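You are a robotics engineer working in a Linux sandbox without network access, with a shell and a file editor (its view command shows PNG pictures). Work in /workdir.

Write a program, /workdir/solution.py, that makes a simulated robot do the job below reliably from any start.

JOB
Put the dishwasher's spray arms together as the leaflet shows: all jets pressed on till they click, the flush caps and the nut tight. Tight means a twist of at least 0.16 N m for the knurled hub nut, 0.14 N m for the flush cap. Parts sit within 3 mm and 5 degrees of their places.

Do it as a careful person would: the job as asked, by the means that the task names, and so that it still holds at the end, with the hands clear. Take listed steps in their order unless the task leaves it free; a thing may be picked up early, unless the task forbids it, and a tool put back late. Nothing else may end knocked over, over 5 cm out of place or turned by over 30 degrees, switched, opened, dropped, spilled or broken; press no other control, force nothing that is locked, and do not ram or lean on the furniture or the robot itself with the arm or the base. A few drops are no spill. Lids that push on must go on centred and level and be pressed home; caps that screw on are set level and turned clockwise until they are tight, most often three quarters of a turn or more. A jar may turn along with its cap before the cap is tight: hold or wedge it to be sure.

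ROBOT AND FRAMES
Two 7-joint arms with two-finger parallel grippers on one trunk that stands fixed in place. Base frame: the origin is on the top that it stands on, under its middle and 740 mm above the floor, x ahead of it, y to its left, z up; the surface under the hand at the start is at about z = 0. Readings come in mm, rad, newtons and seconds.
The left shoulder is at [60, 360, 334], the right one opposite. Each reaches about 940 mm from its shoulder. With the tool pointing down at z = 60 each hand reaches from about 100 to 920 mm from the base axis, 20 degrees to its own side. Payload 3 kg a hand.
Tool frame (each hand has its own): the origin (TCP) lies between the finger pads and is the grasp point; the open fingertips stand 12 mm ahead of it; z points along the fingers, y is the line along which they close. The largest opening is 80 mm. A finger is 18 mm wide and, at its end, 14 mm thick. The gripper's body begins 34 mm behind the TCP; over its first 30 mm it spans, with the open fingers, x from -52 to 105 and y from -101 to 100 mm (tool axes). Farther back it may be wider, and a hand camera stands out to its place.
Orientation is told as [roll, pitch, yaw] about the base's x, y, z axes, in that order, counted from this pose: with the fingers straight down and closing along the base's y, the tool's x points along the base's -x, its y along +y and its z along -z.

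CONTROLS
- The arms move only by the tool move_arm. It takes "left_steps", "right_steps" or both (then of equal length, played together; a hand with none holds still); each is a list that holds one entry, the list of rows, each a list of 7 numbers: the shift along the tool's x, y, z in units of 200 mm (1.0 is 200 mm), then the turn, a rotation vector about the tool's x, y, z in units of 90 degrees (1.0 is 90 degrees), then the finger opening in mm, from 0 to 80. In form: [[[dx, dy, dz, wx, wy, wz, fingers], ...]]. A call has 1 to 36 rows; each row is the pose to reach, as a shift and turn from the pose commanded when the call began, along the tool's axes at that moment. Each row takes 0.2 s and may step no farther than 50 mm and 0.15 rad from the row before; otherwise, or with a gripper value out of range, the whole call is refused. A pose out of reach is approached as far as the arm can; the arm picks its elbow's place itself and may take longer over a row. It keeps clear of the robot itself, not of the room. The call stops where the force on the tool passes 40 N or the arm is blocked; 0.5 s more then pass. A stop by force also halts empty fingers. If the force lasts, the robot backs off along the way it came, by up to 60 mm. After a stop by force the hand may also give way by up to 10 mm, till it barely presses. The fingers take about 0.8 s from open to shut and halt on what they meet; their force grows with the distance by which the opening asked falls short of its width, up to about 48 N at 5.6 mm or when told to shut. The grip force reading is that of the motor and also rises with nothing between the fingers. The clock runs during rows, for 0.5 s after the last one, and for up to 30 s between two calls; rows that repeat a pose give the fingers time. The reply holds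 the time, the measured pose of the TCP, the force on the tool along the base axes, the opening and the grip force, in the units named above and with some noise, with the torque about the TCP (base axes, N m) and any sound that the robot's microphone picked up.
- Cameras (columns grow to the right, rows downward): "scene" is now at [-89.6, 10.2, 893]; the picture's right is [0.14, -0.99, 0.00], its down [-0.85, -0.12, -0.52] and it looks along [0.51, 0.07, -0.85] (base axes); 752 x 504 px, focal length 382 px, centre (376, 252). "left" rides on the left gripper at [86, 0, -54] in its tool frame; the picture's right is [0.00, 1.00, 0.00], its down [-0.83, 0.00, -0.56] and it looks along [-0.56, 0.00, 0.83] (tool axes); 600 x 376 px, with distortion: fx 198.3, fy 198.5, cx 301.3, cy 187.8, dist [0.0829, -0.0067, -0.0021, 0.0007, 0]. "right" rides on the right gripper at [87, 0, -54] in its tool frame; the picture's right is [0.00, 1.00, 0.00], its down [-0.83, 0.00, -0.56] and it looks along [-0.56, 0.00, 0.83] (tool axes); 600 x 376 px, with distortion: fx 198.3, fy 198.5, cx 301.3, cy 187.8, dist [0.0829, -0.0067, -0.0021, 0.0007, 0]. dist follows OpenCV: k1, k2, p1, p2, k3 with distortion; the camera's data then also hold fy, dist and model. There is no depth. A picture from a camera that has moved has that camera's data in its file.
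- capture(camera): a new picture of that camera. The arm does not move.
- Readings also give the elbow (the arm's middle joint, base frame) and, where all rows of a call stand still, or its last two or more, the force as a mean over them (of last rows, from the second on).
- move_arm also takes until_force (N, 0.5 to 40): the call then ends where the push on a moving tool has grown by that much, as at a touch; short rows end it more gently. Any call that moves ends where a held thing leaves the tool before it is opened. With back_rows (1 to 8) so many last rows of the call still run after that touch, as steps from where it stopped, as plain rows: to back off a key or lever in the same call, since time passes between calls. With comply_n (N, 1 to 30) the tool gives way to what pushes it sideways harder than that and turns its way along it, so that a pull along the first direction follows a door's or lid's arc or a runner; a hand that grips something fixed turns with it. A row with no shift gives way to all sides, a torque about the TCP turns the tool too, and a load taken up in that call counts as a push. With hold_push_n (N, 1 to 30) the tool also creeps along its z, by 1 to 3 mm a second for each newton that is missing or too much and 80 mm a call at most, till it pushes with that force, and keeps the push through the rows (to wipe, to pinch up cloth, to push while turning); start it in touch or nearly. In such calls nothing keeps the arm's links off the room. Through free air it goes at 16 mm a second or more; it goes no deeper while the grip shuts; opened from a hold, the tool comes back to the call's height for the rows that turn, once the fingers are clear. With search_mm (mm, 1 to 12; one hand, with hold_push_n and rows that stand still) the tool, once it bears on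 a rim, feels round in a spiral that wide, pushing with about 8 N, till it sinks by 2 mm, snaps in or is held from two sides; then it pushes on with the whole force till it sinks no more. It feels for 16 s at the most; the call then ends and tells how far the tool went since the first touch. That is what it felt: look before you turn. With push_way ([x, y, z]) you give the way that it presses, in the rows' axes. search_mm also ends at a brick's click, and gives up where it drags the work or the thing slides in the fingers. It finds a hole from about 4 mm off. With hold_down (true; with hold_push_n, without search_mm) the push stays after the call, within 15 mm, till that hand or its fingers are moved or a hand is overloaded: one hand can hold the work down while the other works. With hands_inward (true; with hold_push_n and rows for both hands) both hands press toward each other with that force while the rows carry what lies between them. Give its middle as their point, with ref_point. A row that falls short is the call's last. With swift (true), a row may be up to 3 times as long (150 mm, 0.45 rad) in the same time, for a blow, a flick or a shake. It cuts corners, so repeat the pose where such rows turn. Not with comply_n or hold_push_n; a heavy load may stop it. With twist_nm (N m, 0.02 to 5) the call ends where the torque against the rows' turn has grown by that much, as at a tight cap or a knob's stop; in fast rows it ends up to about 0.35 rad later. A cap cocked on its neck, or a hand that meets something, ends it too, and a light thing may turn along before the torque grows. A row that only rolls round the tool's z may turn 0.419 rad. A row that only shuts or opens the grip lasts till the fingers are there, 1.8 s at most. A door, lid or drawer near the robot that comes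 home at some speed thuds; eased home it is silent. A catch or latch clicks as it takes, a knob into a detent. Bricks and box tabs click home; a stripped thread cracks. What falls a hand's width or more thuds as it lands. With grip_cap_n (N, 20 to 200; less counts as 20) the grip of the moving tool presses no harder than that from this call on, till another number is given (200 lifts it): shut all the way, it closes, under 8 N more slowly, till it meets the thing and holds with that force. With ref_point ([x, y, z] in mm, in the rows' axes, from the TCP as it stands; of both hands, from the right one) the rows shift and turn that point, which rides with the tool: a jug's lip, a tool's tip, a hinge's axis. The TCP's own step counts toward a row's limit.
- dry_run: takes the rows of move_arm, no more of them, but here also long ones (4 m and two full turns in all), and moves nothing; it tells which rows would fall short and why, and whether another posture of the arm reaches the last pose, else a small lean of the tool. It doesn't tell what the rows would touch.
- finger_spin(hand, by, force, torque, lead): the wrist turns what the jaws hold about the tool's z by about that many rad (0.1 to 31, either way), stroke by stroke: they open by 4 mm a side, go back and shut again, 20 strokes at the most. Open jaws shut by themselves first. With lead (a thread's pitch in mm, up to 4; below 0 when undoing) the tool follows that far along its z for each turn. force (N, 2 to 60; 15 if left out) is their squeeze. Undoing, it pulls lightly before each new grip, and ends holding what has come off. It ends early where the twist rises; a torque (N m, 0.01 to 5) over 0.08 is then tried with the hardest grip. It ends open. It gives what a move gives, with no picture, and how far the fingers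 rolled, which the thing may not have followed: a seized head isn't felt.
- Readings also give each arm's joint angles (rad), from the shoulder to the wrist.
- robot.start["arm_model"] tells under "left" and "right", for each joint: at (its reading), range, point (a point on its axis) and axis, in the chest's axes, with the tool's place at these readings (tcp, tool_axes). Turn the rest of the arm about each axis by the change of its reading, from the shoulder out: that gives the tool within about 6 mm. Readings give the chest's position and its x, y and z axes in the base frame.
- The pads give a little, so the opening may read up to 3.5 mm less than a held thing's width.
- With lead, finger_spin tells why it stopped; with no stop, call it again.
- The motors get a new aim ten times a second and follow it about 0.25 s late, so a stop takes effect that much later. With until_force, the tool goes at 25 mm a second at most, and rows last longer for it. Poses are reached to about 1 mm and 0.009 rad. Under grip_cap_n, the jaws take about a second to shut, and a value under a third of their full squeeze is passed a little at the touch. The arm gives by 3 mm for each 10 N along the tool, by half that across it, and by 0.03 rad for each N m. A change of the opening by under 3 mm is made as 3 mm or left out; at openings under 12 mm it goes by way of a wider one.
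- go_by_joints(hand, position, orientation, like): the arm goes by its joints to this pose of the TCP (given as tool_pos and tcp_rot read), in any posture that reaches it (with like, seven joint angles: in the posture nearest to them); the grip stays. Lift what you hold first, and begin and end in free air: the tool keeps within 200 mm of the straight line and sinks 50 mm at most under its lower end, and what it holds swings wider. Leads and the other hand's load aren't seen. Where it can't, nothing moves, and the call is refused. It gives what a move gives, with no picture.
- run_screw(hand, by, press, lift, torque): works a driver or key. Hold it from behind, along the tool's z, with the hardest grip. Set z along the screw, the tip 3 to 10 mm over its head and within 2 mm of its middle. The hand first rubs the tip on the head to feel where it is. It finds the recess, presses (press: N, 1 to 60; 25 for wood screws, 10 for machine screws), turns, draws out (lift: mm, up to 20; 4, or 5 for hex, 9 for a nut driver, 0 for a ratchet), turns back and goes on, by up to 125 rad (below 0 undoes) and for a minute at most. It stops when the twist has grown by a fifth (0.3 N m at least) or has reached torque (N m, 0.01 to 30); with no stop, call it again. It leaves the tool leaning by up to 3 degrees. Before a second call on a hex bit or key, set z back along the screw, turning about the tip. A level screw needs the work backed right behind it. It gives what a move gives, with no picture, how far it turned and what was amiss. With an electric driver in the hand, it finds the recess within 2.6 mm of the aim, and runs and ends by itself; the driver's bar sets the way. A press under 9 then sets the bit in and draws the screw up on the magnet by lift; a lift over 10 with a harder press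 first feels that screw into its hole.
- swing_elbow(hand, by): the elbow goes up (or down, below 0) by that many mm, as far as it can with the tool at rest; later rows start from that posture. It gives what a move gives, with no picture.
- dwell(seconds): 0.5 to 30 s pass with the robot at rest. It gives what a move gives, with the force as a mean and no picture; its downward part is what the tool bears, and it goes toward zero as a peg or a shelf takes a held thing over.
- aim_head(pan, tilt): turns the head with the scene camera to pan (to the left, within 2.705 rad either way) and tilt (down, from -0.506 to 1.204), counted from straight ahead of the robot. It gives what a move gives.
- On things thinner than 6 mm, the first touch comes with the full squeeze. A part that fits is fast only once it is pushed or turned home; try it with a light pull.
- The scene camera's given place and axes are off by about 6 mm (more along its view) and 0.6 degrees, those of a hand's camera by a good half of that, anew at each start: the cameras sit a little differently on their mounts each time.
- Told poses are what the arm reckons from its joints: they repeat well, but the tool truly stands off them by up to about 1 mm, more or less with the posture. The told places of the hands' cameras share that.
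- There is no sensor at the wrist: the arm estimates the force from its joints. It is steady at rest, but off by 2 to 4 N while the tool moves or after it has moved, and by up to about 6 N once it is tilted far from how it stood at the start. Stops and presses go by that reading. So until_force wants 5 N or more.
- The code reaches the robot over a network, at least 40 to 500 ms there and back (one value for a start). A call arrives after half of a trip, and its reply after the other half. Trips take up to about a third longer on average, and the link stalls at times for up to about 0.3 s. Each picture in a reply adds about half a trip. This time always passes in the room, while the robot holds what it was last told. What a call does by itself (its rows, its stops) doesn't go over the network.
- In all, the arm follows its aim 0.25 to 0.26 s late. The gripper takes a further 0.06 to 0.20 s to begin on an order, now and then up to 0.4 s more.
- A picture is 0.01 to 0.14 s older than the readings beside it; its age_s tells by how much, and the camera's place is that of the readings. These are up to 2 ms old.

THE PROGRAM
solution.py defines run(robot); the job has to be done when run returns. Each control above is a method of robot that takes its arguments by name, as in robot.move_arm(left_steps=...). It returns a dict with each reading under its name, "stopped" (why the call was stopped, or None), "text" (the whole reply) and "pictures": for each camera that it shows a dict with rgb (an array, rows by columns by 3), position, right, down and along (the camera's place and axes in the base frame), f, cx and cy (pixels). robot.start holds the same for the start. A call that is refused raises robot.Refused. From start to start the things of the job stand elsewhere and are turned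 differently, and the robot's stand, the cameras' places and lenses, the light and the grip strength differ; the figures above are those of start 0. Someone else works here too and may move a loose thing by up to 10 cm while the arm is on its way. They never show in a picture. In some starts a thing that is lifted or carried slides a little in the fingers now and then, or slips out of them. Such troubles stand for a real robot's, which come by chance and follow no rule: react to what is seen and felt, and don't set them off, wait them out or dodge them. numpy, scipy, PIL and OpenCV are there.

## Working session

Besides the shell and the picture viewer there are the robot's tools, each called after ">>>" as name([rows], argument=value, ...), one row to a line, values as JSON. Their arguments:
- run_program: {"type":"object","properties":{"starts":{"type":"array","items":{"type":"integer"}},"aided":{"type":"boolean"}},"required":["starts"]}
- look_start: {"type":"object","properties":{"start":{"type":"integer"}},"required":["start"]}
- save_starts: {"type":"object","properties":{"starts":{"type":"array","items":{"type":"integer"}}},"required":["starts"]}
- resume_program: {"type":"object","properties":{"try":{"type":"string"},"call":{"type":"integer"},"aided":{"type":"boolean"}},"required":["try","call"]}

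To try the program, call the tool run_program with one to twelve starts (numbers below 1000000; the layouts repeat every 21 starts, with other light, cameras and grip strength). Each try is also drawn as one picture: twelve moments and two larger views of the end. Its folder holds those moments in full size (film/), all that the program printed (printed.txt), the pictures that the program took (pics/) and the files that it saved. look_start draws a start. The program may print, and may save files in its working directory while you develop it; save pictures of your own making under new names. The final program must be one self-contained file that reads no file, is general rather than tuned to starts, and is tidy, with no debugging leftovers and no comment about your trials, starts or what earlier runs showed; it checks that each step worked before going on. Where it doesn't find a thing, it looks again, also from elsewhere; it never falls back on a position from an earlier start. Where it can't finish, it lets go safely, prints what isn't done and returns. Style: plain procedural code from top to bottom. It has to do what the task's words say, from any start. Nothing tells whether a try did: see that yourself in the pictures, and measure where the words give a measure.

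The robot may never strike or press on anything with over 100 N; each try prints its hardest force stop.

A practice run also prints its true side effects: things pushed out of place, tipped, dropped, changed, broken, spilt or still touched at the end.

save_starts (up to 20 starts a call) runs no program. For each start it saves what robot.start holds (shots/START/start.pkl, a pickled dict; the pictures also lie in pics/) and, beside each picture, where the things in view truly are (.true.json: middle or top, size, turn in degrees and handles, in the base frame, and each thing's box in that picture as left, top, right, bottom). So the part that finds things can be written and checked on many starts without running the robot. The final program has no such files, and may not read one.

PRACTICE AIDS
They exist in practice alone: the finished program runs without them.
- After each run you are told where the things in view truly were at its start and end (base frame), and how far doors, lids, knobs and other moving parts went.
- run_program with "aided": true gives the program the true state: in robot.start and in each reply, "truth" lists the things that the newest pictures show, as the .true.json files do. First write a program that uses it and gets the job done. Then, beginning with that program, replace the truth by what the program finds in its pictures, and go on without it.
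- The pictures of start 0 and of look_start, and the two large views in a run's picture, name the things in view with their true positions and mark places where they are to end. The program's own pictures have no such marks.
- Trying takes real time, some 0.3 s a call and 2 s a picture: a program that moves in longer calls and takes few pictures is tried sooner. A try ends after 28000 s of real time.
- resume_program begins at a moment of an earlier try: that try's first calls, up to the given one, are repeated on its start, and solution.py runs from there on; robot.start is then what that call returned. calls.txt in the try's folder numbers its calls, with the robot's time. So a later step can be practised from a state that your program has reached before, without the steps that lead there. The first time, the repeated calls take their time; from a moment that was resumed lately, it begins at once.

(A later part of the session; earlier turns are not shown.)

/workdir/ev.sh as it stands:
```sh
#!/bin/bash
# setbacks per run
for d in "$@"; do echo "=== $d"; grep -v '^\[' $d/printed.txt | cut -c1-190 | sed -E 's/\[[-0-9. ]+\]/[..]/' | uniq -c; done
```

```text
[ 1065.5 #849] HELD red rinse jet true-assumed [123.4   7.  -45. ] tilt 0
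[ 1065.5 #849] locate_arm  left 0 -> ({..},{..}) arm=[455.4 104.3] 92.3
[ 1067.1 #851] HELD red rinse jet true-assumed [247.9  12.5 -60.2] tilt 0
[ 1067.1 #851] check_load {..} left -> [ 1.12 -0.01] 
[ 1073.7 #854] lower  right [581.19 118.06  82.26] [0.   0.   0.45] -> 0.04 p=[581.2 117.5  82.3] F=[1.0, 0.2, 0.1] Tz=0.13 w=0.0 gf=31.5
[ 1076.6 #855] lower  left [331.29  97.88  74.6 ] [0. 0. 0.] -> -0.10 p=[331.2  97.7  74.5] F=[0.6, -0.7, 0.2] Tz=0.17 w=17.1 gf=41.2
[ 1076.6 #856] HELD red rinse jet true-assumed [-0.4  0.3  0.1] tilt 1
[ 1078.2 #857] lower  left [331.29  97.88  65.6 ] [0. 0. 0.] -> -0.10 p=[331.6  97.8  65.5] F=[0.1, -1.6, -0.6] Tz=0.18 w=17.1 gf=41.2
[ 1083.5 #864] EVENT {'heard': 'snap'} [332.5, 97.4, 62.8] [-4.2, 4.9, 28.6] 17.1
[ 1084.2 #865] press  left {'left': '1.00', 'right': '0.98'} -> True p=[331.3  98.1  65.5] F=[2.5, -0.3, -2.4] Tz=0.27 w=17.1 gf=40.9
[ 1085.2 #866] fingers  left 25.10 -> None p=[331.3  98.3  65.6] F=[0.0, -0.6, -2.1] Tz=0.23 w=25.1 gf=0.1
[ 1090.9 #870] locate_arm  left 0 -> ({..},{..}) arm=[455.8 104.3] 92.3
[ 1092.5 #872] ===== clear the hands (cpu 26)
[ 1098.4 #875] JOINTS left [0.279, -0.562, -0.717, 2.827, -0.499, 0.817, 0.0] -> [-0.361, -0.445, -0.003, 2.848, 0.002, 0.735, -0.365] [384.0, 483.8, 219.8] None
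The spray arms are assembled.

start 52: the program ran to its end; ended at 1509 s after 919 calls; force stops 1, the hardest at 42 N; side effects: none; picture: runs/023_start52/film.png
truly, at the start (base frame, mm): wash arm middle [452.0, 121.0, 34.0], turned -85.0 degrees; hub seal middle [363.0, -264.0, 14.0], turned -92.0 degrees; rinse arm middle [477.0, -190.0, 15.0], turned -92.0 degrees; bearing washer middle [417.0, -265.0, 14.0], turned -92.0 degrees; knurled hub nut middle [475.0, -267.0, 11.0], turned -92.0 degrees; blue wash jet middle [325.0, 510.0, 13.0], turned -90.0 degrees; blue wash jet middle [323.0, 368.0, 9.0], turned 30.0 degrees; blue wash jet middle [383.0, 510.0, 13.0], turned -90.0 degrees; blue wash jet middle [369.0, 452.0, 13.0], turned 142.0 degrees; blue wash jet middle [440.0, 510.0, 13.0], turned -90.0 degrees; blue wash jet middle [517.0, 408.0, 13.0], turned 179.0 degrees; flush cap middle [534.0, -269.0, 11.0], turned -92.0 degrees; flush cap middle [592.0, -270.0, 11.0], turned -92.0 degrees; red rinse jet middle [498.0, 510.0, 13.0], turned -90.0 degrees; white rinse jet middle [403.0, 404.0, 13.0], turned -153.0 degrees; white rinse jet middle [555.0, 510.0, 13.0], turned -90.0 degrees
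truly, at the end (base frame, mm): wash arm middle [453.0, 120.0, 34.0], turned -90.0 degrees; hub seal middle [453.0, 120.0, 30.0], turned -94.0 degrees; rinse arm middle [453.0, 120.0, 43.0], turned -90.0 degrees; bearing washer middle [453.0, 120.0, 50.0], turned -92.0 degrees; knurled hub nut middle [453.0, 120.0, 59.0], turned -92.0 degrees; blue wash jet middle [453.0, 50.0, 29.0], turned -94.0 degrees; blue wash jet middle [452.0, 274.0, 29.0], turned 109.0 degrees; blue wash jet middle [453.0, 8.0, 29.0], turned -95.0 degrees; blue wash jet middle [453.0, -34.0, 29.0], turned 137.0 degrees; blue wash jet middle [452.0, 190.0, 29.0], turned -95.0 degrees; blue wash jet middle [452.0, 232.0, 29.0], turned 175.0 degrees; flush cap middle [454.0, -88.0, 27.0], turned -97.0 degrees; flush cap middle [452.0, 328.0, 27.0], turned -97.0 degrees; red rinse jet middle [577.0, 119.0, 56.0], turned -90.0 degrees; white rinse jet middle [381.0, 120.0, 56.0], turned -153.0 degrees; white rinse jet middle [525.0, 120.0, 56.0], turned -90.0 degrees
 64.1] [-6.4, 4.1, 27.6] 17.3
[ 1418.7 #861] press  left {'left': '1.00', 'right': '0.98'} -> True p=[576.2 119.1  65. ] F=[1.9, 0.9, -2.4] Tz=0.09 w=17.3 gf=41.1
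[ 1420.0 #862] fingers  left 25.30 -> None p=[576.2 118.9  65.2] F=[0.9, 0.8, -1.7] Tz=0.13 w=25.2 gf=0.0
[ 1426.0 #866] locate_arm  left 0 -> ({..},{..}) arm=[451.9 119.6] 90.3
[ 1428.6 #868] ===== press on the red jet at -124 mm (cpu 26)
[ 1433.1 #871] locate_arm  left 0 -> ({..},{..}) arm=[452.  119.5] 90.3
[ 1443.7 #879] closer red jet [586.23 420.17   4.  ] tri [585.26 420.27   5.53] 0.1
[ 1447.5 #880] lower  left [586.23 420.17  41.4 ] [0. 0. 0.] -> 0.10 p=[586.5 420.8  41.5] F=[-0.1, -0.2, -0.5] Tz=0.04 w=25.2 gf=0.0
[ 1452.0 #885] closer red jet [586.23 420.17   4.  ] tri [585.45 420.26   5.16] 0.23
[ 1455.1 #886] lower  left [586.23 420.17  20.9 ] [0. 0. 0.] -> -0.60 p=[586.3 420.8  20.3] F=[0.3, 0.4, -1.1] Tz=0.04 w=25.2 gf=0.1
[ 1456.4 #887] fingers  left 0 -> None p=[586.5 420.6  20.6] F=[1.0, -0.5, -1.1] Tz=0.05 w=17.3 gf=40.9
[ 1456.4 #887] grasp  left red jet [586.23 420.17   4.  ] [586.23 420.17  20.9 ] [0. 0. 0.] -> True 
[ 1460.5 #890] HELD red rinse jet true-assumed [ 1.  -0.4  0.3] tilt 0
[ 1460.5 #890] locate_arm  left 0 -> ({..},{..}) arm=[451.8 119.5] 90.3
[ 1463.1 #892] HELD red rinse jet true-assumed [248.6  -0.9 -59.8] tilt 0
[ 1463.1 #892] check_load {..} left -> [0.83 0.03] 
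[ 1472.1 #895] lower  right [577.84 125.94  82.26] [0.   0.   0.45] -> -0.16 p=[577.5 126.5  82.1] F=[1.4, 1.0, 0.9] Tz=0.07 w=0.0 gf=32.0
[ 1475.4 #896] lower  left [328.12 120.33  74.6 ] [0. 0. 0.] -> -0.10 p=[327.8 119.8  74.5] F=[0.7, -0.1, -0.9] Tz=0.03 w=17.3 gf=41.0
[ 1479.7 #901] HELD red rinse jet true-assumed [248.6  -2.   -9.7] tilt 0
[ 1482.2 #902] lower  left [328.12 120.33  65.6 ] [0. 0. 0.] -> 0.30 p=[328.3 120.3  65.9] F=[0.6, 0.5, -1.2] Tz=0.05 w=17.3 gf=40.7
[ 1487.7 #907] EVENT {'heard': 'snap'} [328.3, 118.5, 63.0] [-2.4, -0.2, 18.8] 17.3
[ 1488.8 #908] press  left {'left': '1.00', 'right': '0.98'} -> True p=[327.3 119.6  64.9] F=[1.5, -0.7, -1.9] Tz=-0.02 w=17.3 gf=40.8
[ 1490.2 #909] fingers  left 25.30 -> None p=[328.5 119.6  65.3] F=[0.9, 0.5, -0.5] Tz=0.02 w=25.2 gf=0.0
[ 1496.2 #913] locate_arm  left 0 -> ({..},{..}) arm=[452.  119.7] 90.3
[ 1498.8 #915] ===== clear the hands (cpu 27)
[ 1505.9 #918] JOINTS left [0.161, -0.496, -0.621, 2.813, -0.405, 0.778, -0.103] -> [-0.415, -0.419, 0.01, 2.824, 0.01, 0.73, -0.412] [386.1, 500.1, 220.3] None
The spray arms are assembled.

start 53: the program ran to its end; ended at 1310 s after 874 calls; force stops 1, the hardest at 40 N; side effects: none; picture: runs/023_start53/film.png
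truly, at the start (base frame, mm): wash arm middle [471.0, 68.0, 34.0], turned -92.0 degrees; hub seal middle [336.0, -308.0, 14.0], turned -89.0 degrees; rinse arm middle [446.0, -229.0, 15.0], turned -89.0 degrees; bearing washer middle [390.0, -307.0, 14.0], turned -89.0 degrees; knurled hub nut middle [448.0, -306.0, 11.0], turned -89.0 degrees; blue wash jet middle [325.0, 460.0, 13.0], turned -90.0 degrees; blue wash jet middle [437.0, 382.0, 13.0], turned 104.0 degrees; blue wash jet middle [383.0, 460.0, 13.0], turned -90.0 degrees; blue wash jet middle [370.0, 317.0, 9.0], turned 82.0 degrees; blue wash jet middle [440.0, 460.0, 13.0], turned -90.0 degrees; blue wash jet middle [533.0, 409.0, 13.0], turned -171.0 degrees; flush cap middle [508.0, -305.0, 11.0], turned -89.0 degrees; flush cap middle [566.0, -304.0, 11.0], turned -89.0 degrees; red rinse jet middle [498.0, 460.0, 13.0], turned -90.0 degrees; white rinse jet middle [554.0, 297.0, 9.0], turned -125.0 degrees; white rinse jet middle [555.0, 460.0, 13.0], turned -90.0 degrees
truly, at the end (base frame, mm): wash arm middle [468.0, 66.0, 34.0], turned -93.0 degrees; hub seal middle [468.0, 66.0, 30.0], turned -89.0 degrees; rinse arm middle [468.0, 66.0, 43.0], turned -93.0 degrees; bearing washer middle [468.0, 66.0, 50.0], turned -88.0 degrees; knurled hub nut middle [468.0, 66.0, 59.0], turned -89.0 degrees; blue wash jet middle [471.0, 136.0, 29.0], turned -90.0 degrees; blue wash jet middle [461.0, -88.0, 29.0], turned 103.0 degrees; blue wash jet middle [465.0, -4.0, 29.0], turned -91.0 degrees; blue wash jet middle [473.0, 178.0, 29.0], turned 171.0 degrees; blue wash jet middle [463.0, -46.0, 29.0], turned -91.0 degrees; blue wash jet middle [475.0, 220.0, 29.0], turned -172.0 degrees;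 flush cap middle [459.0, -142.0, 27.0], turned -90.0 degrees; flush cap middle [477.0, 274.0, 27.0], turned -90.0 degrees; red rinse jet middle [592.0, 59.0, 56.0], turned -90.0 degrees; white rinse jet middle [540.0, 62.0, 56.0], turned -125.0 degrees; white rinse jet middle [396.0, 70.0, 56.0], turned -90.0 degrees
  59.82  66.3 ] [0. 0. 0.] -> -0.30 p=[591.2  60.1  66. ] F=[0.5, 0.0, 0.6] Tz=-0.13 w=17.3 gf=37.9
[ 1216.1 #811] EVENT {'heard': 'snap'} [592.0, 58.1, 64.3] [-9.6, 3.1, 29.3] 17.3
[ 1217.1 #812] press  left {'left': '1.00', 'right': '0.98'} -> True p=[591.   59.6  65.8] F=[0.2, 0.2, -1.2] Tz=-0.23 w=17.3 gf=38.1
[ 1218.3 #813] fingers  left 25.30 -> None p=[590.8  59.5  66.5] F=[-0.5, -0.9, -1.2] Tz=-0.25 w=25.4 gf=0.0
[ 1223.9 #817] locate_arm  left 0 -> ({..},{..}) arm=[467.6  65.4] 87.3
[ 1226.9 #819] ===== press on the red jet at -124 mm (cpu 24)
[ 1231.1 #822] locate_arm  left 0 -> ({..},{..}) arm=[467.5  65.3] 87.3
[ 1254.6 #840] closer red jet [564.21 222.8    0.  ] tri [564.3  222.81  -0.31] 0.12
[ 1258.5 #841] lower  left [564.21 222.8   37.4 ] [0. 0. 0.] -> 0.70 p=[564.3 222.5  38.1] F=[0.8, 1.2, -0.4] Tz=0.0 w=25.4 gf=0.0
[ 1258.5 #842] closer red jet [564.21 222.8    0.  ] tri [563.64 222.81   0.66] 0.18
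[ 1261.4 #843] lower  left [564.21 222.8   16.9 ] [0. 0. 0.] -> 0.20 p=[564.2 223.4  17.1] F=[1.7, 0.5, -0.4] Tz=0.02 w=25.4 gf=0.0
[ 1262.6 #844] fingers  left 0 -> None p=[564.1 223.4  17.2] F=[1.7, 0.6, 0.0] Tz=0.06 w=17.3 gf=37.5
[ 1262.6 #844] grasp  left red jet [564.21 222.8    0.  ] [564.21 222.8   16.9 ] [0. 0. 0.] -> True 
[ 1266.1 #847] HELD red rinse jet true-assumed [123.6  -5.7 -44.3] tilt 0
[ 1266.1 #847] locate_arm  left 0 -> ({..},{..}) arm=[467.2  65.3] 87.3
[ 1268.3 #849] HELD red rinse jet true-assumed [248.1 -11.7 -59.5] tilt 0
[ 1268.3 #849] check_load {..} left -> [ 1.32 -0.48] 
[ 1277.5 #852] lower  right [593.1   66.4   82.26] [0.   0.   0.45] -> 0.64 p=[593.   67.8  82.9] F=[1.6, 2.3, 0.0] Tz=0.29 w=0.0 gf=29.3
[ 1280.7 #853] lower  left [343.29  71.59  75.2 ] [0. 0. 0.] -> 0.30 p=[343.7  71.5  75.5] F=[0.1, -1.5, -2.5] Tz=-0.16 w=17.3 gf=37.4
[ 1282.7 #856] HELD red rinse jet true-assumed [247.9 -11.4 -10. ] tilt 0
[ 1285.0 #857] lower  left [343.29  71.59  66.2 ] [0. 0. 0.] -> -0.50 p=[343.4  71.9  65.7] F=[-0.6, -1.8, -1.2] Tz=-0.08 w=17.3 gf=37.9
[ 1292.1 #864] EVENT {'heard': 'snap'} [344.2, 69.6, 63.1] [-6.0, 0.5, 25.4] 17.3
[ 1293.1 #865] press  left {'left': '1.00', 'right': '0.98'} -> True p=[344.   72.2  65.3] F=[-0.8, -2.2, -2.3] Tz=-0.06 w=17.3 gf=37.9
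[ 1294.5 #866] fingers  left 25.30 -> None p=[344.1  72.1  66.3] F=[-1.6, -1.9, -2.0] Tz=-0.05 w=25.4 gf=0.0
[ 1300.3 #870] locate_arm  left 0 -> ({..},{..}) arm=[467.4  65.3] 87.4
[ 1302.5 #872] ===== clear the hands (cpu 25)
The spray arms are assembled.

start 55: the program ran to its end; ended at 1100 s after 876 calls; force stops 0; side effects: none; picture: runs/023_start55/film.png
truly, at the start (base frame, mm): wash arm middle [425.0, 9.0, 34.0], turned -95.0 degrees; hub seal middle [377.0, -372.0, 14.0], turned -89.0 degrees; rinse arm middle [487.0, -293.0, 15.0], turned -89.0 degrees; bearing washer middle [431.0, -371.0, 14.0], turned -89.0 degrees; knurled hub nut middle [489.0, -370.0, 11.0], turned -89.0 degrees; blue wash jet middle [339.0, 413.0, 13.0], turned -88.0 degrees; blue wash jet middle [407.0, 347.0, 13.0], turned 157.0 degrees; blue wash jet middle [396.0, 415.0, 13.0], turned -88.0 degrees; blue wash jet middle [455.0, 281.0, 9.0], turned 146.0 degrees; blue wash jet middle [454.0, 418.0, 13.0], turned -88.0 degrees; blue wash jet middle [598.0, 252.0, 9.0], turned -11.0 degrees; flush cap middle [549.0, -368.0, 11.0], turned -89.0 degrees; flush cap middle [607.0, -367.0, 11.0], turned -89.0 degrees; red rinse jet middle [511.0, 420.0, 13.0], turned -88.0 degrees; white rinse jet middle [558.0, 225.0, 9.0], turned 116.0 degrees; white rinse jet middle [568.0, 422.0, 13.0], turned -88.0 degrees
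truly, at the end (base frame, mm): wash arm middle [420.0, 12.0, 34.0], turned -95.0 degrees; hub seal middle [420.0, 11.0, 30.0], turned -88.0 degrees; rinse arm middle [419.0, 12.0, 43.0], turned -96.0 degrees; bearing washer middle [419.0, 11.0, 50.0], turned -76.0 degrees; knurled hub nut middle [420.0, 12.0, 59.0], turned -89.0 degrees; blue wash jet middle [413.0, -58.0, 29.0], turned -87.0 degrees; blue wash jet middle [405.0, -142.0, 29.0], turned 157.0 degrees; blue wash jet middle [409.0, -100.0, 29.0], turned -87.0 degrees; blue wash jet middle [426.0, 81.0, 29.0], turned -124.0 degrees; blue wash jet middle [430.0, 123.0, 29.0], turned -88.0 degrees; blue wash jet middle [434.0, 165.0, 29.0], turned -12.0 degrees; flush cap middle [400.0, -196.0, 27.0], turned -85.0 degrees; flush cap middle [439.0, 219.0, 27.0], turned -69.0 degrees; red rinse jet middle [295.0, 24.0, 56.0], turned -75.0 degrees; white rinse jet middle [490.0, 4.0, 56.0], turned 116.0 degrees; white rinse jet middle [347.0, 19.0, 56.0], turned -87.0 degrees
-0.8, 64.7] [-6.2, 0.7, 18.0] 17.2
[ 1033.2 #822] press  left {'left': '1.00', 'right': '0.98'} -> True p=[542.4  -0.3  64.4] F=[0.7, -0.6, -0.5] Tz=0.11 w=17.2 gf=37.4
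[ 1034.2 #823] fingers  left 25.20 -> None p=[542.4  -0.4  64.4] F=[1.1, -0.9, -0.4] Tz=0.13 w=25.2 gf=0.1
[ 1039.1 #827] locate_arm  left 0 -> ({..},{..}) arm=[419.1  11. ] 84.3
[ 1040.8 #829] ===== press on the red jet at -124 mm (cpu 27)
[ 1044.2 #832] locate_arm  left 0 -> ({..},{..}) arm=[419.1  11.2] 84.3
[ 1051.8 #840] closer red jet [511.   419.43   4.  ] tri [511.04 419.48   4.14] 0.12
[ 1055.0 #841] lower  left [511.   419.43  41.4 ] [0. 0. 0.] -> -0.10 p=[511.3 419.2  41.3] F=[0.9, -0.8, 0.4] Tz=0.21 w=25.2 gf=0.2
[ 1055.7 #843] closer red jet [511.   419.43   4.  ] tri [511.03 419.47   4.14] 0.12
[ 1057.9 #844] lower  left [511.   419.43  20.9 ] [0. 0. 0.] -> 0.20 p=[510.6 419.5  21.1] F=[0.7, -0.5, -0.1] Tz=0.12 w=25.2 gf=0.0
[ 1058.8 #845] fingers  left 0 -> None p=[510.6 419.5  21.1] F=[0.7, -0.6, 0.1] Tz=0.11 w=17.2 gf=36.9
[ 1058.8 #845] grasp  left red jet [511.   419.43   4.  ] [511.   419.43  20.9 ] [0. 0. 0.] -> True 
[ 1063.1 #848] HELD red rinse jet true-assumed [ 0.8  0.  -0.3] tilt 0
[ 1063.1 #848] locate_arm  left 0 -> ({..},{..}) arm=[419.1  11.2] 84.3
[ 1064.8 #850] HELD red rinse jet true-assumed [0.4 0.5 0.1] tilt 0
[ 1064.8 #850] check_load {..} left -> [ 0.12 -0.26] 
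[ 1072.4 #853] lower  right [544.46   6.15  82.26] [0.   0.   0.45] -> 0.44 p=[544.3   7.6  82.7] F=[-1.6, 1.9, -1.6] Tz=-0.11 w=0.0 gf=25.8
[ 1075.4 #854] lower  left [295.24  23.41  75.1 ] [0. 0. 0.] -> 0.00 p=[294.4  23.2  75.1] F=[0.5, -2.1, -0.1] Tz=0.26 w=17.0 gf=37.5
[ 1077.0 #857] HELD red rinse jet true-assumed [ 0.2  0.1 -0.1] tilt 0
[ 1078.7 #858] lower  left [295.24  23.41  66.1 ] [0. 0. 0.] -> -0.10 p=[295.5  24.4  66. ] F=[0.7, -0.9, 1.6] Tz=0.22 w=17.0 gf=37.3
[ 1083.3 #864] EVENT {'heard': 'snap'} [295.3, 22.1, 63.7] [-3.7, 0.9, 26.1] 17.0
[ 1084.4 #865] press  left {'left': '1.00', 'right': '0.98'} -> True p=[295.   24.2  66.2] F=[0.4, -2.1, -0.9] Tz=0.14 w=17.0 gf=37.5
[ 1085.4 #866] fingers  left 25.00 -> None p=[295.4  23.5  65.8] F=[0.2, -1.8, -1.0] Tz=0.2 w=25.2 gf=0.0
[ 1090.3 #870] locate_arm  left 0 -> ({..},{..}) arm=[419.6  11.1] 84.4
[ 1092.0 #872] ===== clear the hands (cpu 28)
[ 1099.6 #876] JOINTS right [0.51, -0.609, -0.607, 2.885, -0.457, 0.838, 0.311] -> [-0.066, -0.524, 0.049, 2.904, 0.033, 0.77, -0.049] [384.3, -367.5, 220.1] None
The spray arms are assembled.

start 56: the program ran to its end; ended at 1077 s after 856 calls; force stops 0; side effects: none; picture: runs/023_start56/film.png
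truly, at the start (base frame, mm): wash arm middle [464.0, 110.0, 34.0], turned -87.0 degrees; hub seal middle [345.0, -273.0, 14.0], turned -90.0 degrees; rinse arm middle [457.0, -196.0, 15.0], turned -90.0 degrees; bearing washer middle [399.0, -273.0, 14.0], turned -90.0 degrees; knurled hub nut middle [457.0, -273.0, 11.0], turned -90.0 degrees; blue wash jet middle [330.0, 538.0, 13.0], turned -88.0 degrees; blue wash jet middle [327.0, 431.0, 13.0], turned 144.0 degrees; blue wash jet middle [387.0, 539.0, 13.0], turned -88.0 degrees; blue wash jet middle [580.0, 307.0, 9.0], turned 178.0 degrees; blue wash jet middle [445.0, 541.0, 13.0], turned -88.0 degrees; blue wash jet middle [444.0, 444.0, 13.0], turned 24.0 degrees; flush cap middle [517.0, -273.0, 11.0], turned -90.0 degrees; flush cap middle [575.0, -274.0, 11.0], turned -90.0 degrees; red rinse jet middle [502.0, 543.0, 13.0], turned -88.0 degrees; white rinse jet middle [365.0, 379.0, 9.0], turned -89.0 degrees; white rinse jet middle [560.0, 545.0, 13.0], turned -88.0 degrees
truly, at the end (base frame, mm): wash arm middle [464.0, 111.0, 34.0], turned -87.0 degrees; hub seal middle [464.0, 111.0, 30.0], turned -90.0 degrees; rinse arm middle [464.0, 111.0, 43.0], turned -88.0 degrees; bearing washer middle [464.0, 111.0, 50.0], turned -89.0 degrees; knurled hub nut middle [464.0, 111.0, 59.0], turned -90.0 degrees; blue wash jet middle [461.0, 181.0, 29.0], turned -88.0 degrees; blue wash jet middle [459.0, 223.0, 29.0], turned 146.0 degrees; blue wash jet middle [467.0, 41.0, 29.0], turned -88.0 degrees; blue wash jet middle [457.0, 264.0, 29.0], turned 176.0 degrees; blue wash jet middle [469.0, -1.0, 29.0], turned -88.0 degrees; blue wash jet middle [471.0, -43.0, 29.0], turned 24.0 degrees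; flush cap middle [473.0, -97.0, 27.0], turned -92.0 degrees; flush cap middle [455.0, 318.0, 27.0], turned -90.0 degrees; red rinse jet middle [588.0, 115.0, 56.0], turned -89.0 degrees; white rinse jet middle [392.0, 108.0, 56.0], turned -90.0 degrees; white rinse jet middle [536.0, 113.0, 56.0], turned -88.0 degrees
truly, parts that move: salad spinner lid turns from 0 (shut) to 105 (open) degrees: -0 at the start, -0 to -0 on the way, -0 at the end; salad spinner basket turns from 0 (shut) to 360 (open) degrees: -0 at the start, -0 to -0 on the way, -0 at the end
64.2] [-7.4, 0.9, 23.9] 17.3
[ 1007.8 #800] press  left {'left': '1.00', 'right': '0.98'} -> True p=[588.1 114.5  65.4] F=[-0.9, -1.0, -0.6] Tz=0.1 w=17.3 gf=40.5
[ 1008.8 #801] fingers  left 25.30 -> None p=[588.2 114.9  66.5] F=[0.0, -1.7, -1.1] Tz=0.1 w=25.4 gf=0.0
[ 1014.5 #805] locate_arm  left 0 -> ({..},{..}) arm=[462.7 111. ] 92.7
[ 1016.2 #807] ===== press on the red jet at -124 mm (cpu 25)
[ 1019.5 #810] locate_arm  left 0 -> ({..},{..}) arm=[462.7 110.7] 92.6
[ 1030.2 #822] closer red jet [550.16 355.94   0.  ] tri [549.53 355.87   1.19] 0.14
[ 1033.5 #823] lower  left [550.16 355.94  37.4 ] [0. 0. 0.] -> -0.10 p=[549.7 356.2  37.3] F=[0.2, -2.7, -0.3] Tz=0.16 w=25.4 gf=0.0
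[ 1037.3 #828] closer red jet [550.16 355.94   0.  ] tri [549.27 356.07   1.58] 0.21
[ 1039.5 #829] lower  left [550.16 355.94  16.9 ] [0. 0. 0.] -> -0.80 p=[550.3 356.3  16.1] F=[0.5, -0.4, -0.6] Tz=0.01 w=25.4 gf=0.1
[ 1040.7 #830] fingers  left 0 -> None p=[550.3 356.4  16.2] F=[0.6, -0.4, -0.5] Tz=0.02 w=17.3 gf=39.7
[ 1040.7 #830] grasp  left red jet [550.16 355.94   0.  ] [550.16 355.94  16.9 ] [0. 0. 0.] -> True 
[ 1044.2 #833] HELD red rinse jet true-assumed [ 1.3 -0.5 -0.3] tilt 0
[ 1044.2 #833] locate_arm  left 0 -> ({..},{..}) arm=[463.1 110.7] 92.7
[ 1045.9 #835] HELD red rinse jet true-assumed [248.7   9.9 -60.9] tilt 0
[ 1045.9 #835] check_load {..} left -> [ 1.1  -0.12] 
[ 1053.3 #838] lower  right [589.07 122.13  82.26] [0.   0.   0.45] -> 0.14 p=[588.3 122.6  82.4] F=[-2.2, 0.7, 0.4] Tz=-0.07 w=0.0 gf=29.4
[ 1056.4 #839] lower  left [339.35 106.65  74.2 ] [0. 0. 0.] -> 0.00 p=[339.3 106.8  74.2] F=[0.9, -1.2, 0.2] Tz=0.17 w=17.3 gf=39.9
[ 1056.4 #840] HELD red rinse jet true-assumed [ 0.8 -0.7 -0. ] tilt 0
[ 1058.0 #841] lower  left [339.35 106.65  65.2 ] [0. 0. 0.] -> 0.00 p=[339.7 106.6  65.2] F=[0.6, -0.5, 0.0] Tz=0.14 w=17.3 gf=40.1
[ 1060.7 #844] EVENT {'heard': 'snap'} [339.7, 105.7, 63.3] [-1.0, 0.6, 13.7] 17.3
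[ 1061.4 #845] press  left {'left': '1.00', 'right': '0.98'} -> True p=[339.9 106.6  64.5] F=[1.8, -1.1, -0.9] Tz=0.02 w=17.3 gf=40.0
[ 1062.4 #846] fingers  left 25.30 -> None p=[339.9 106.4  64.8] F=[1.0, -0.8, 0.1] Tz=0.03 w=25.4 gf=0.0
[ 1067.3 #850] locate_arm  left 0 -> ({..},{..}) arm=[462.9 110.8] 92.7
[ 1068.9 #852] ===== clear the hands (cpu 26)
[ 1074.8 #855] JOINTS left [0.304, -0.565, -0.757, 2.813, -0.527, 0.827, 0.012] -> [-0.419, -0.435, 0.038, 2.838, 0.024, 0.737, -0.394] [384.4, 491.1, 219.9] None
The spray arms are assembled.

start 59: the program ran to its end; ended at 1201 s after 836 calls; force stops 0; side effects: none; picture: runs/023_start59/film.png
truly, at the start (base frame, mm): wash arm middle [492.0, 114.0, 34.0], turned -89.0 degrees; hub seal middle [344.0, -257.0, 14.0], turned -93.0 degrees; rinse arm middle [460.0, -186.0, 15.0], turned -93.0 degrees; bearing washer middle [398.0, -260.0, 14.0], turned -93.0 degrees; knurled hub nut middle [456.0, -263.0, 11.0], turned -93.0 degrees; blue wash jet middle [321.0, 536.0, 13.0], turned -92.0 degrees; blue wash jet middle [540.0, 455.0, 13.0], turned -126.0 degrees; blue wash jet middle [378.0, 533.0, 13.0], turned -92.0 degrees; blue wash jet middle [356.0, 374.0, 9.0], turned 176.0 degrees; blue wash jet middle [435.0, 531.0, 13.0], turned -92.0 degrees; blue wash jet middle [495.0, 452.0, 13.0], turned 80.0 degrees; flush cap middle [516.0, -266.0, 11.0], turned -93.0 degrees; flush cap middle [574.0, -270.0, 11.0], turned -93.0 degrees; red rinse jet middle [493.0, 529.0, 13.0], turned -92.0 degrees; white rinse jet middle [589.0, 260.0, 9.0], turned -91.0 degrees; white rinse jet middle [550.0, 527.0, 13.0], turned -92.0 degrees
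truly, at the end (base frame, mm): wash arm middle [492.0, 112.0, 34.0], turned -89.0 degrees; hub seal middle [493.0, 112.0, 30.0], turned -94.0 degrees; rinse arm middle [492.0, 112.0, 43.0], turned -89.0 degrees; bearing washer middle [492.0, 112.0, 50.0], turned -89.0 degrees; knurled hub nut middle [492.0, 112.0, 59.0], turned -94.0 degrees; blue wash jet middle [494.0, 0.0, 29.0], turned -93.0 degrees; blue wash jet middle [490.0, 224.0, 29.0], turned -125.0 degrees; blue wash jet middle [494.0, -42.0, 29.0], turned -94.0 degrees; blue wash jet middle [490.0, 266.0, 29.0], turned 175.0 degrees; blue wash jet middle [493.0, 42.0, 29.0], turned -92.0 degrees; blue wash jet middle [491.0, 182.0, 29.0], turned 80.0 degrees; flush cap middle [495.0, -96.0, 27.0], turned -93.0 degrees; flush cap middle [489.0, 320.0, 27.0], turned -96.0 degrees; red rinse jet middle [616.0, 114.0, 56.0], turned -93.0 degrees; white rinse jet middle [564.0, 113.0, 56.0], turned -91.0 degrees; white rinse jet middle [420.0, 111.0, 56.0], turned -93.0 degrees
.56 114.29  65.7 ] [0. 0. 0.] -> 0.30 p=[617.  114.4  66. ] F=[0.8, -1.9, -0.9] Tz=0.11 w=17.3 gf=38.8
[ 1114.7 #774] EVENT {'heard': 'snap'} [617.7, 113.3, 64.3] [-6.9, -0.4, 19.2] 17.3
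[ 1115.8 #775] press  left {'left': '1.00', 'right': '0.98'} -> True p=[617.5 114.4  65.3] F=[-0.8, -1.2, -1.6] Tz=0.03 w=17.3 gf=38.8
[ 1116.9 #776] fingers  left 25.30 -> None p=[617.5 114.3  66.3] F=[-0.6, -1.8, -0.5] Tz=-0.02 w=25.3 gf=0.1
[ 1122.3 #780] locate_arm  left 0 -> ({..},{..}) arm=[493.4 112.5] 91.1
[ 1124.4 #782] ===== press on the red jet at -124 mm (cpu 25)
[ 1127.8 #785] locate_arm  left 0 -> ({..},{..}) arm=[493.4 112.8] 91.1
[ 1151.7 #803] closer red jet [566.96 307.64   0.  ] tri [566.16 307.66   1.1 ] 0.28
[ 1155.3 #804] lower  left [566.96 307.64  37.4 ] [0. 0. 0.] -> -0.10 p=[566.4 307.3  37.3] F=[-1.4, -1.5, 1.4] Tz=0.07 w=25.3 gf=0.1
[ 1159.1 #809] closer red jet [566.96 307.64   0.  ] tri [566.41 307.74   0.68] 0.25
[ 1161.6 #810] lower  left [566.96 307.64  16.9 ] [0. 0. 0.] -> 0.40 p=[567.3 307.7  17.3] F=[1.8, 0.3, 0.2] Tz=0.14 w=25.3 gf=0.0
[ 1162.7 #811] fingers  left 0 -> None p=[567.2 307.7  17.3] F=[1.8, 0.3, 0.2] Tz=0.14 w=17.1 gf=39.1
[ 1162.7 #811] grasp  left red jet [566.96 307.64   0.  ] [566.96 307.64  16.9 ] [0. 0. 0.] -> True 
[ 1166.2 #814] HELD red rinse jet true-assumed [122.9   1.1 -44.5] tilt 0
[ 1166.2 #814] locate_arm  left 0 -> ({..},{..}) arm=[493.1 112.5] 91.1
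[ 1168.3 #816] HELD red rinse jet true-assumed [246.8   3.4 -59.8] tilt 0
[ 1168.3 #816] check_load {..} left -> [ 0.56 -0.19] 
[ 1175.8 #819] lower  right [619.07 121.3   82.26] [0.   0.   0.45] -> -0.56 p=[618.4 121.3  81.7] F=[-0.1, 1.9, 0.2] Tz=-0.21 w=0.0 gf=30.7
[ 1178.9 #820] lower  left [369.33 110.99  75.3 ] [0. 0. 0.] -> 0.40 p=[369.5 110.5  75.7] F=[1.8, -0.1, 1.3] Tz=0.08 w=17.1 gf=39.3
[ 1179.9 #822] HELD red rinse jet true-assumed [246.9   2.3 -10.1] tilt 0
[ 1181.9 #823] lower  left [369.33 110.99  66.3 ] [0. 0. 0.] -> -0.40 p=[369.4 111.1  65.9] F=[0.0, -0.3, 1.2] Tz=0.1 w=17.1 gf=38.8
[ 1184.7 #826] EVENT {'heard': 'snap'} [369.5, 110.4, 64.7] [-4.5, 0.9, 14.3] 17.1
[ 1185.7 #827] press  left {'left': '1.00', 'right': '0.98'} -> True p=[369.3 111.2  65.2] F=[0.1, 0.7, -1.4] Tz=0.08 w=17.1 gf=39.3
[ 1186.8 #828] fingers  left 25.10 -> None p=[369.3 111.2  65.5] F=[0.1, 1.0, -1.0] Tz=0.09 w=25.1 gf=0.1
[ 1192.3 #832] locate_arm  left 0 -> ({..},{..}) arm=[493.4 112.8] 91.1
[ 1194.3 #834] ===== clear the hands (cpu 26)
The spray arms are assembled.

start 60: the program ran to its end; ended at 1291 s after 1014 calls; force stops 0; side effects: none; picture: runs/023_start60/film.png
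truly, at the start (base frame, mm): wash arm middle [462.0, 121.0, 34.0], turned -95.0 degrees; hub seal middle [343.0, -269.0, 14.0], turned -91.0 degrees; rinse arm middle [456.0, -194.0, 15.0], turned -91.0 degrees; bearing washer middle [397.0, -270.0, 14.0], turned -91.0 degrees; knurled hub nut middle [455.0, -271.0, 11.0], turned -91.0 degrees; blue wash jet middle [353.0, 527.0, 13.0], turned -94.0 degrees; blue wash jet middle [467.0, 420.0, 13.0], turned 102.0 degrees; blue wash jet middle [410.0, 523.0, 13.0], turned -94.0 degrees; blue wash jet middle [341.0, 422.0, 13.0], turned -101.0 degrees; blue wash jet middle [467.0, 518.0, 13.0], turned -94.0 degrees; blue wash jet middle [563.0, 333.0, 9.0], turned 56.0 degrees; flush cap middle [515.0, -272.0, 11.0], turned -91.0 degrees; flush cap middle [573.0, -273.0, 11.0], turned -91.0 degrees; red rinse jet middle [525.0, 514.0, 13.0], turned -94.0 degrees; white rinse jet middle [392.0, 436.0, 13.0], turned -7.0 degrees; white rinse jet middle [582.0, 510.0, 13.0], turned -94.0 degrees
truly, at the end (base frame, mm): wash arm middle [458.0, 116.0, 34.0], turned -96.0 degrees; hub seal middle [457.0, 115.0, 30.0], turned -91.0 degrees; rinse arm middle [457.0, 116.0, 43.0], turned -96.0 degrees; bearing washer middle [458.0, 116.0, 50.0], turned -91.0 degrees; knurled hub nut middle [458.0, 116.0, 59.0], turned -91.0 degrees; blue wash jet middle [446.0, 4.0, 29.0], turned -99.0 degrees; blue wash jet middle [466.0, 185.0, 29.0], turned 100.0 degrees; blue wash jet middle [442.0, -37.0, 29.0], turned -96.0 degrees; blue wash jet middle [451.0, 46.0, 29.0], turned -102.0 degrees; blue wash jet middle [470.0, 227.0, 29.0], turned -96.0 degrees; blue wash jet middle [474.0, 269.0, 29.0], turned 55.0 degrees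; flush cap middle [436.0, -91.0, 27.0], turned -92.0 degrees; flush cap middle [480.0, 322.0, 27.0], turned -91.0 degrees; white rinse jet middle [333.0, -23.0, 9.0], turned -100.0 degrees; grey arm tray middle [456.0, -236.0, 6.0], turned -91.0 degrees; grey jet tray middle [465.0, 484.0, 6.0], turned -94.0 degrees
truly, parts that move: burger press plunger slides from 0 (shut) to 85 (open) mm: -0 at the start, -0 to -0 on the way, -0 at the end; salad spinner lid turns from 0 (shut) to 105 (open) degrees: -0 at the start, -0 to -0 on the way, -0 at the end
   1.23] 0.16
[ 1252.0 #988] lower  left [333.12 -22.78  37.4 ] [0. 0. 0.] -> -0.20 p=[333.7 -23.1  37.2] F=[1.3, 0.2, 1.6] Tz=0.04 w=25.5 gf=0.0
[ 1254.9 #993] closer white jet [333.12 -22.78   0.  ] tri [332.94 -22.52   0.06] 0.24
[ 1257.0 #994] lower  left [333.12 -22.78  16.9 ] [0. 0. 0.] -> -0.50 p=[333.  -22.8  16.4] F=[2.8, -0.7, 1.7] Tz=-0.06 w=25.5 gf=0.1
[ 1258.1 #995] fingers  left 0 -> None p=[333.  -22.8  16.4] F=[2.7, -0.7, 1.8] Tz=-0.06 w=17.5 gf=34.7
[ 1258.1 #995] grasp  left white jet [333.12 -22.78   0.  ] [333.12 -22.78  16.9 ] [0. 0. 0.] -> True 
[ 1261.1 #998] HELD white rinse jet true-assumed [ 0.4 -0.4  0.1] tilt 0
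[ 1261.1 #998] locate_arm  left 0 -> ({..},{..}) arm=[458.1 116.4] 84.0
[ 1262.3 #1000] HELD white rinse jet true-assumed [-0.6  0.1 -0.2] tilt 0
[ 1262.3 #1000] check_load {..} left -> [0.24 0.12] 
[ 1266.5 #1002] EVENT {'reach': 'ached as far as the arm can: row 9 (row 9: the arm would meet the other arm; short by 12.0 mm and 0.0 rad)[[0.618, 0.295, -0.12, 2.285, 0.059, 0.565, 0.452], [0.597, 0.433, 0.525, 2.356, 0.799, 0.021, 0.236]]'} [331.6, 126.5, 100.0] [-0.8, -1.8, -3.2] 0.0
[ 1267.3 #1003] EVENT {'reach': 'ached as far as the arm can: row 1 (row 1: the arm would meet the other arm; short by 12.0 mm and 0.017 rad)[[0.618, 0.295, -0.12, 2.285, 0.059, 0.565, 0.452], [0.595, 0.435, 0.527, 2.354, 0.798, 0.019, 0.236]]'} [332.5, 126.8, 100.0] [-0.3, -2.7, -3.0] 0.0
[ 1268.0 #1004] EVENT {'reach': 'ached as far as the arm can: row 1 (row 1: the arm would meet the other arm; short by 6.0 mm and 0.0 rad)[[0.618, 0.295, -0.12, 2.285, 0.059, 0.565, 0.452], [0.6, 0.428, 0.524, 2.356, 0.799, 0.019, 0.244]]'} [332.7, 126.8, 102.3] [-0.2, -1.2, -1.2] 0.0
press on the white jet at 72 mm: the right hand did not get to [333. 139.  98.]: out of reach
[ 1280.3 #1008] lower  left [333.39 -22.88  26.4 ] [0. 0. 0.] -> 0.30 p=[332.9 -22.9  26.7] F=[3.0, -0.6, 0.5] Tz=-0.14 w=17.5 gf=35.6
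[ 1282.3 #1009] lower  left [333.39 -22.88  14.9 ] [0. 0. 0.] -> 1.80 p=[332.9 -23.   16.7] F=[1.2, -1.0, 2.2] Tz=0.01 w=17.5 gf=35.6
[ 1283.7 #1010] fingers  left 25.50 -> None p=[332.9 -23.   16.6] F=[1.4, -0.9, 2.0] Tz=0.01 w=25.5 gf=0.1
[ 1284.9 #1011] ===== clear the hands (cpu 32)
[ 1291.2 #1014] JOINTS left [0.213, -0.513, -0.668, 2.81, -0.447, 0.792, -0.066] -> [-0.419, -0.424, 0.024, 2.829, 0.016, 0.733, -0.408] [385.3, 496.6, 220.1] None
Not done: press on the white jet at 72 mm; press on the red jet at 124 mm; press on the red jet at -124 mm

start 61: the program ran to its end; ended at 1175 s after 934 calls; force stops 0; side effects: none; picture: runs/023_start61/film.png
truly, at the start (base frame, mm): wash arm middle [425.0, -75.0, 34.0], turned -95.0 degrees; hub seal middle [359.0, -468.0, 14.0], turned -90.0 degrees; rinse arm middle [471.0, -391.0, 15.0], turned -90.0 degrees; bearing washer middle [413.0, -468.0, 14.0], turned -90.0 degrees; knurled hub nut middle [471.0, -468.0, 11.0], turned -90.0 degrees; blue wash jet middle [319.0, 359.0, 13.0], turned -93.0 degrees; blue wash jet middle [459.0, 255.0, 13.0], turned -105.0 degrees; blue wash jet middle [376.0, 355.0, 13.0], turned -93.0 degrees; blue wash jet middle [536.0, 255.0, 13.0], turned 96.0 degrees; blue wash jet middle [433.0, 352.0, 13.0], turned -93.0 degrees; blue wash jet middle [536.0, 123.0, 9.0], turned -89.0 degrees; flush cap middle [531.0, -468.0, 11.0], turned -90.0 degrees; flush cap middle [589.0, -468.0, 11.0], turned -90.0 degrees; red rinse jet middle [491.0, 349.0, 13.0], turned -93.0 degrees; white rinse jet middle [568.0, 75.0, 9.0], turned -143.0 degrees; white rinse jet middle [548.0, 345.0, 13.0], turned -93.0 degrees
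truly, at the end (base frame, mm): wash arm middle [420.0, -78.0, 34.0], turned -93.0 degrees; hub seal middle [420.0, -78.0, 30.0], turned -90.0 degrees; rinse arm middle [420.0, -78.0, 43.0], turned -93.0 degrees; bearing washer middle [420.0, -78.0, 50.0], turned -89.0 degrees; knurled hub nut middle [420.0, -78.0, 59.0], turned -90.0 degrees; blue wash jet middle [425.0, 33.0, 29.0], turned -91.0 degrees; blue wash jet middle [413.0, -232.0, 29.0], turned -101.0 degrees; blue wash jet middle [423.0, -8.0, 29.0], turned -92.0 degrees; blue wash jet middle [415.0, -190.0, 29.0], turned 96.0 degrees; blue wash jet middle [416.0, -148.0, 29.0], turned -91.0 degrees; blue wash jet middle [427.0, 75.0, 29.0], turned -85.0 degrees; flush cap middle [410.0, -286.0, 27.0], turned -87.0 degrees; flush cap middle [429.0, 129.0, 27.0], turned -86.0 degrees; red rinse jet middle [544.0, -84.0, 56.0], turned -94.0 degrees; white rinse jet middle [492.0, -82.0, 56.0], turned -148.0 degrees; white rinse jet middle [348.0, -75.0, 56.0], turned -94.0 degrees
 left [542.8  -83.38  65.5 ] [0. 0. 0.] -> -0.20 p=[542.7 -83.4  65.3] F=[-0.2, 0.2, 0.7] Tz=0.11 w=17.3 gf=48.9
[ 1106.1 #872] EVENT {'heard': 'snap'} [542.3, -85.4, 65.3] [-6.1, 2.7, 18.3] 17.3
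[ 1106.9 #873] press  left {'left': '1.00', 'right': '0.98'} -> True p=[542.5 -83.3  64.9] F=[0.4, 0.1, 0.1] Tz=0.13 w=17.3 gf=49.4
[ 1107.9 #874] fingers  left 25.30 -> None p=[542.5 -83.3  65. ] F=[0.8, 0.2, 0.4] Tz=0.12 w=25.3 gf=0.0
[ 1112.8 #878] locate_arm  left 0 -> ({..},{..}) arm=[419.7 -78.3] 87.4
[ 1114.5 #880] ===== press on the red jet at -124 mm (cpu 27)
[ 1117.7 #883] locate_arm  left 0 -> ({..},{..}) arm=[419.6 -78.3] 87.3
[ 1127.8 #895] closer red jet [557.09 175.56   0.  ] tri [556.73 175.53   0.56] 0.12
[ 1131.1 #896] lower  left [557.09 175.56  37.4 ] [0. 0. 0.] -> 0.00 p=[556.6 174.8  37.4] F=[0.7, 0.0, 0.6] Tz=0.06 w=25.3 gf=0.0
[ 1134.3 #901] closer red jet [557.09 175.56   0.  ] tri [556.76 175.64   0.42] 0.2
[ 1136.4 #902] lower  left [557.09 175.56  16.9 ] [0. 0. 0.] -> 0.20 p=[557.2 175.9  17.1] F=[0.5, -0.5, 0.8] Tz=-0.03 w=25.3 gf=0.2
[ 1137.4 #903] fingers  left 0 -> None p=[557.1 175.9  17. ] F=[0.6, -0.5, 0.8] Tz=-0.02 w=17.3 gf=49.0
[ 1137.4 #903] grasp  left red jet [557.09 175.56   0.  ] [557.09 175.56  16.9 ] [0. 0. 0.] -> True 
[ 1140.9 #906] HELD red rinse jet true-assumed [123.2  -4.2 -42.9] tilt 0
[ 1140.9 #906] locate_arm  left 0 -> ({..},{..}) arm=[419.6 -78.5] 87.3
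[ 1142.6 #908] HELD red rinse jet true-assumed [247.  -10.4 -60.1] tilt 0
[ 1142.6 #908] check_load {..} left -> [-0.04 -0.13] 
[ 1148.6 #911] lower  right [545.45 -76.59  82.26] [0.   0.   0.45] -> -0.16 p=[545.1 -77.3  82.1] F=[-0.1, -2.0, 4.4] Tz=0.13 w=0.0 gf=33.9
[ 1151.6 #912] lower  left [295.68 -73.28  75.  ] [0. 0. 0.] -> 0.40 p=[294.9 -73.2  75.4] F=[0.5, 0.8, 1.0] Tz=0.12 w=17.3 gf=49.0
[ 1154.7 #917] HELD red rinse jet true-assumed [248.1 -10.   -9.4] tilt 0
[ 1157.5 #919] lower  left [295.68 -73.28  66.  ] [0. 0. 0.] -> 0.30 p=[295.9 -72.6  66.3] F=[0.5, -0.5, 1.3] Tz=0.09 w=17.3 gf=48.8
[ 1161.3 #924] EVENT {'heard': 'snap'} [296.1, -74.1, 64.8] [-4.1, 3.4, 21.1] 17.3
[ 1162.1 #925] press  left {'left': '1.00', 'right': '0.98'} -> True p=[296.1 -72.7  65.5] F=[1.0, -0.2, 0.5] Tz=0.04 w=17.3 gf=48.5
[ 1163.0 #926] fingers  left 25.30 -> None p=[296.  -72.7  65.5] F=[0.4, 0.2, 1.0] Tz=0.03 w=25.3 gf=0.0
[ 1168.2 #930] locate_arm  left 0 -> ({..},{..}) arm=[419.5 -78.4] 87.3
[ 1169.9 #932] ===== clear the hands (cpu 28)
The spray arms are assembled.
```

```bash
cd /workdir && ./ev.sh runs/023_* | cut -c1-170 | head -90
```

```text
=== runs/023_start46
      1 The spray arms are assembled.
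=== runs/023_start47
      1 press on the blue jet at -70 mm: the blue jet is no longer where it was seen
      1 press on the blue jet at -70 mm: the grip missed the blue jet
      1 press on the blue jet at 70 mm: the blue jet slipped out of the fingers
      1 The spray arms are assembled.
=== runs/023_start48
      1 tighten the right flush cap: the right hand did not get to [..]: stopped in row 1 (left hand): the force on the tool passed its limit at 40 N (the readings are fr
      1 press on the red jet at -124 mm: the red jet is no longer where it was seen
      1 The spray arms are assembled.
=== runs/023_start49
      1 press on the white jet at -72 mm: the right hand did not get to [..]: out of reach
      3 while clearing the hands: the right hand did not get to [..]: out of reach
      1 press on the white jet at -72 mm: the right hand did not get to [..]: out of reach
      3 while clearing the hands: the right hand did not get to [..]: out of reach
      1 press on the white jet at -72 mm: the right hand did not get to [..]: out of reach
      3 while clearing the hands: the right hand did not get to [..]: out of reach
      1 press on the white jet at -72 mm: the right hand did not get to [..]: out of reach
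      3 while clearing the hands: the right hand did not get to [..]: out of reach
      1 press on the white jet at -72 mm: the right hand did not get to [..]: out of reach
      3 while clearing the hands: the right hand did not get to [..]: out of reach
      1 press on the white jet at -72 mm: the right hand did not get to [..]: out of reach
      3 while clearing the hands: the right hand did not get to [..]: out of reach
      1 press on the white jet at -72 mm: the right hand did not get to [..]: out of reach
      3 while clearing the hands: the right hand did not get to [..]: out of reach
      1 press on the white jet at -72 mm: the right hand did not get to [..]: out of reach
      3 while clearing the hands: the right hand did not get to [..]: out of reach
      1 Not done: press on the white jet at -72 mm; press on the white jet at 72 mm; press on the red jet at 124 mm; press on the red jet at -124 mm
=== runs/023_start51
      1 press on the blue jet at 70 mm: the blue jet is no longer where it was seen
      1 The spray arms are assembled.
=== runs/023_start52
      1 put on the hub seal: the hub seal does not go on
      1 The spray arms are assembled.
=== runs/023_start53
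      1 The spray arms are assembled.
=== runs/023_start55
      1 press on the blue jet at 112 mm: the blue jet is no longer where it was seen
      1 The spray arms are assembled.
=== runs/023_start56
      1 press on the blue jet at 154 mm: the blue jet is no longer where it was seen
      1 The spray arms are assembled.
=== runs/023_start59
      1 The spray arms are assembled.
=== runs/023_start60
      1 put on the right flush cap: the flush cap is no longer where it was seen
      1 put on the right flush cap: its top is -4.3 mm off the height it should have
      2 put on the rinse arm: the rinse arm slipped out of the fingers
      8 press on the white jet at 72 mm: the right hand did not get to [..]: out of reach
      1 Not done: press on the white jet at 72 mm; press on the red jet at 124 mm; press on the red jet at -124 mm
=== runs/023_start61
      1 press on the blue jet at -112 mm: the blue jet is no longer where it was seen
      1 The spray arms are assembled.
```

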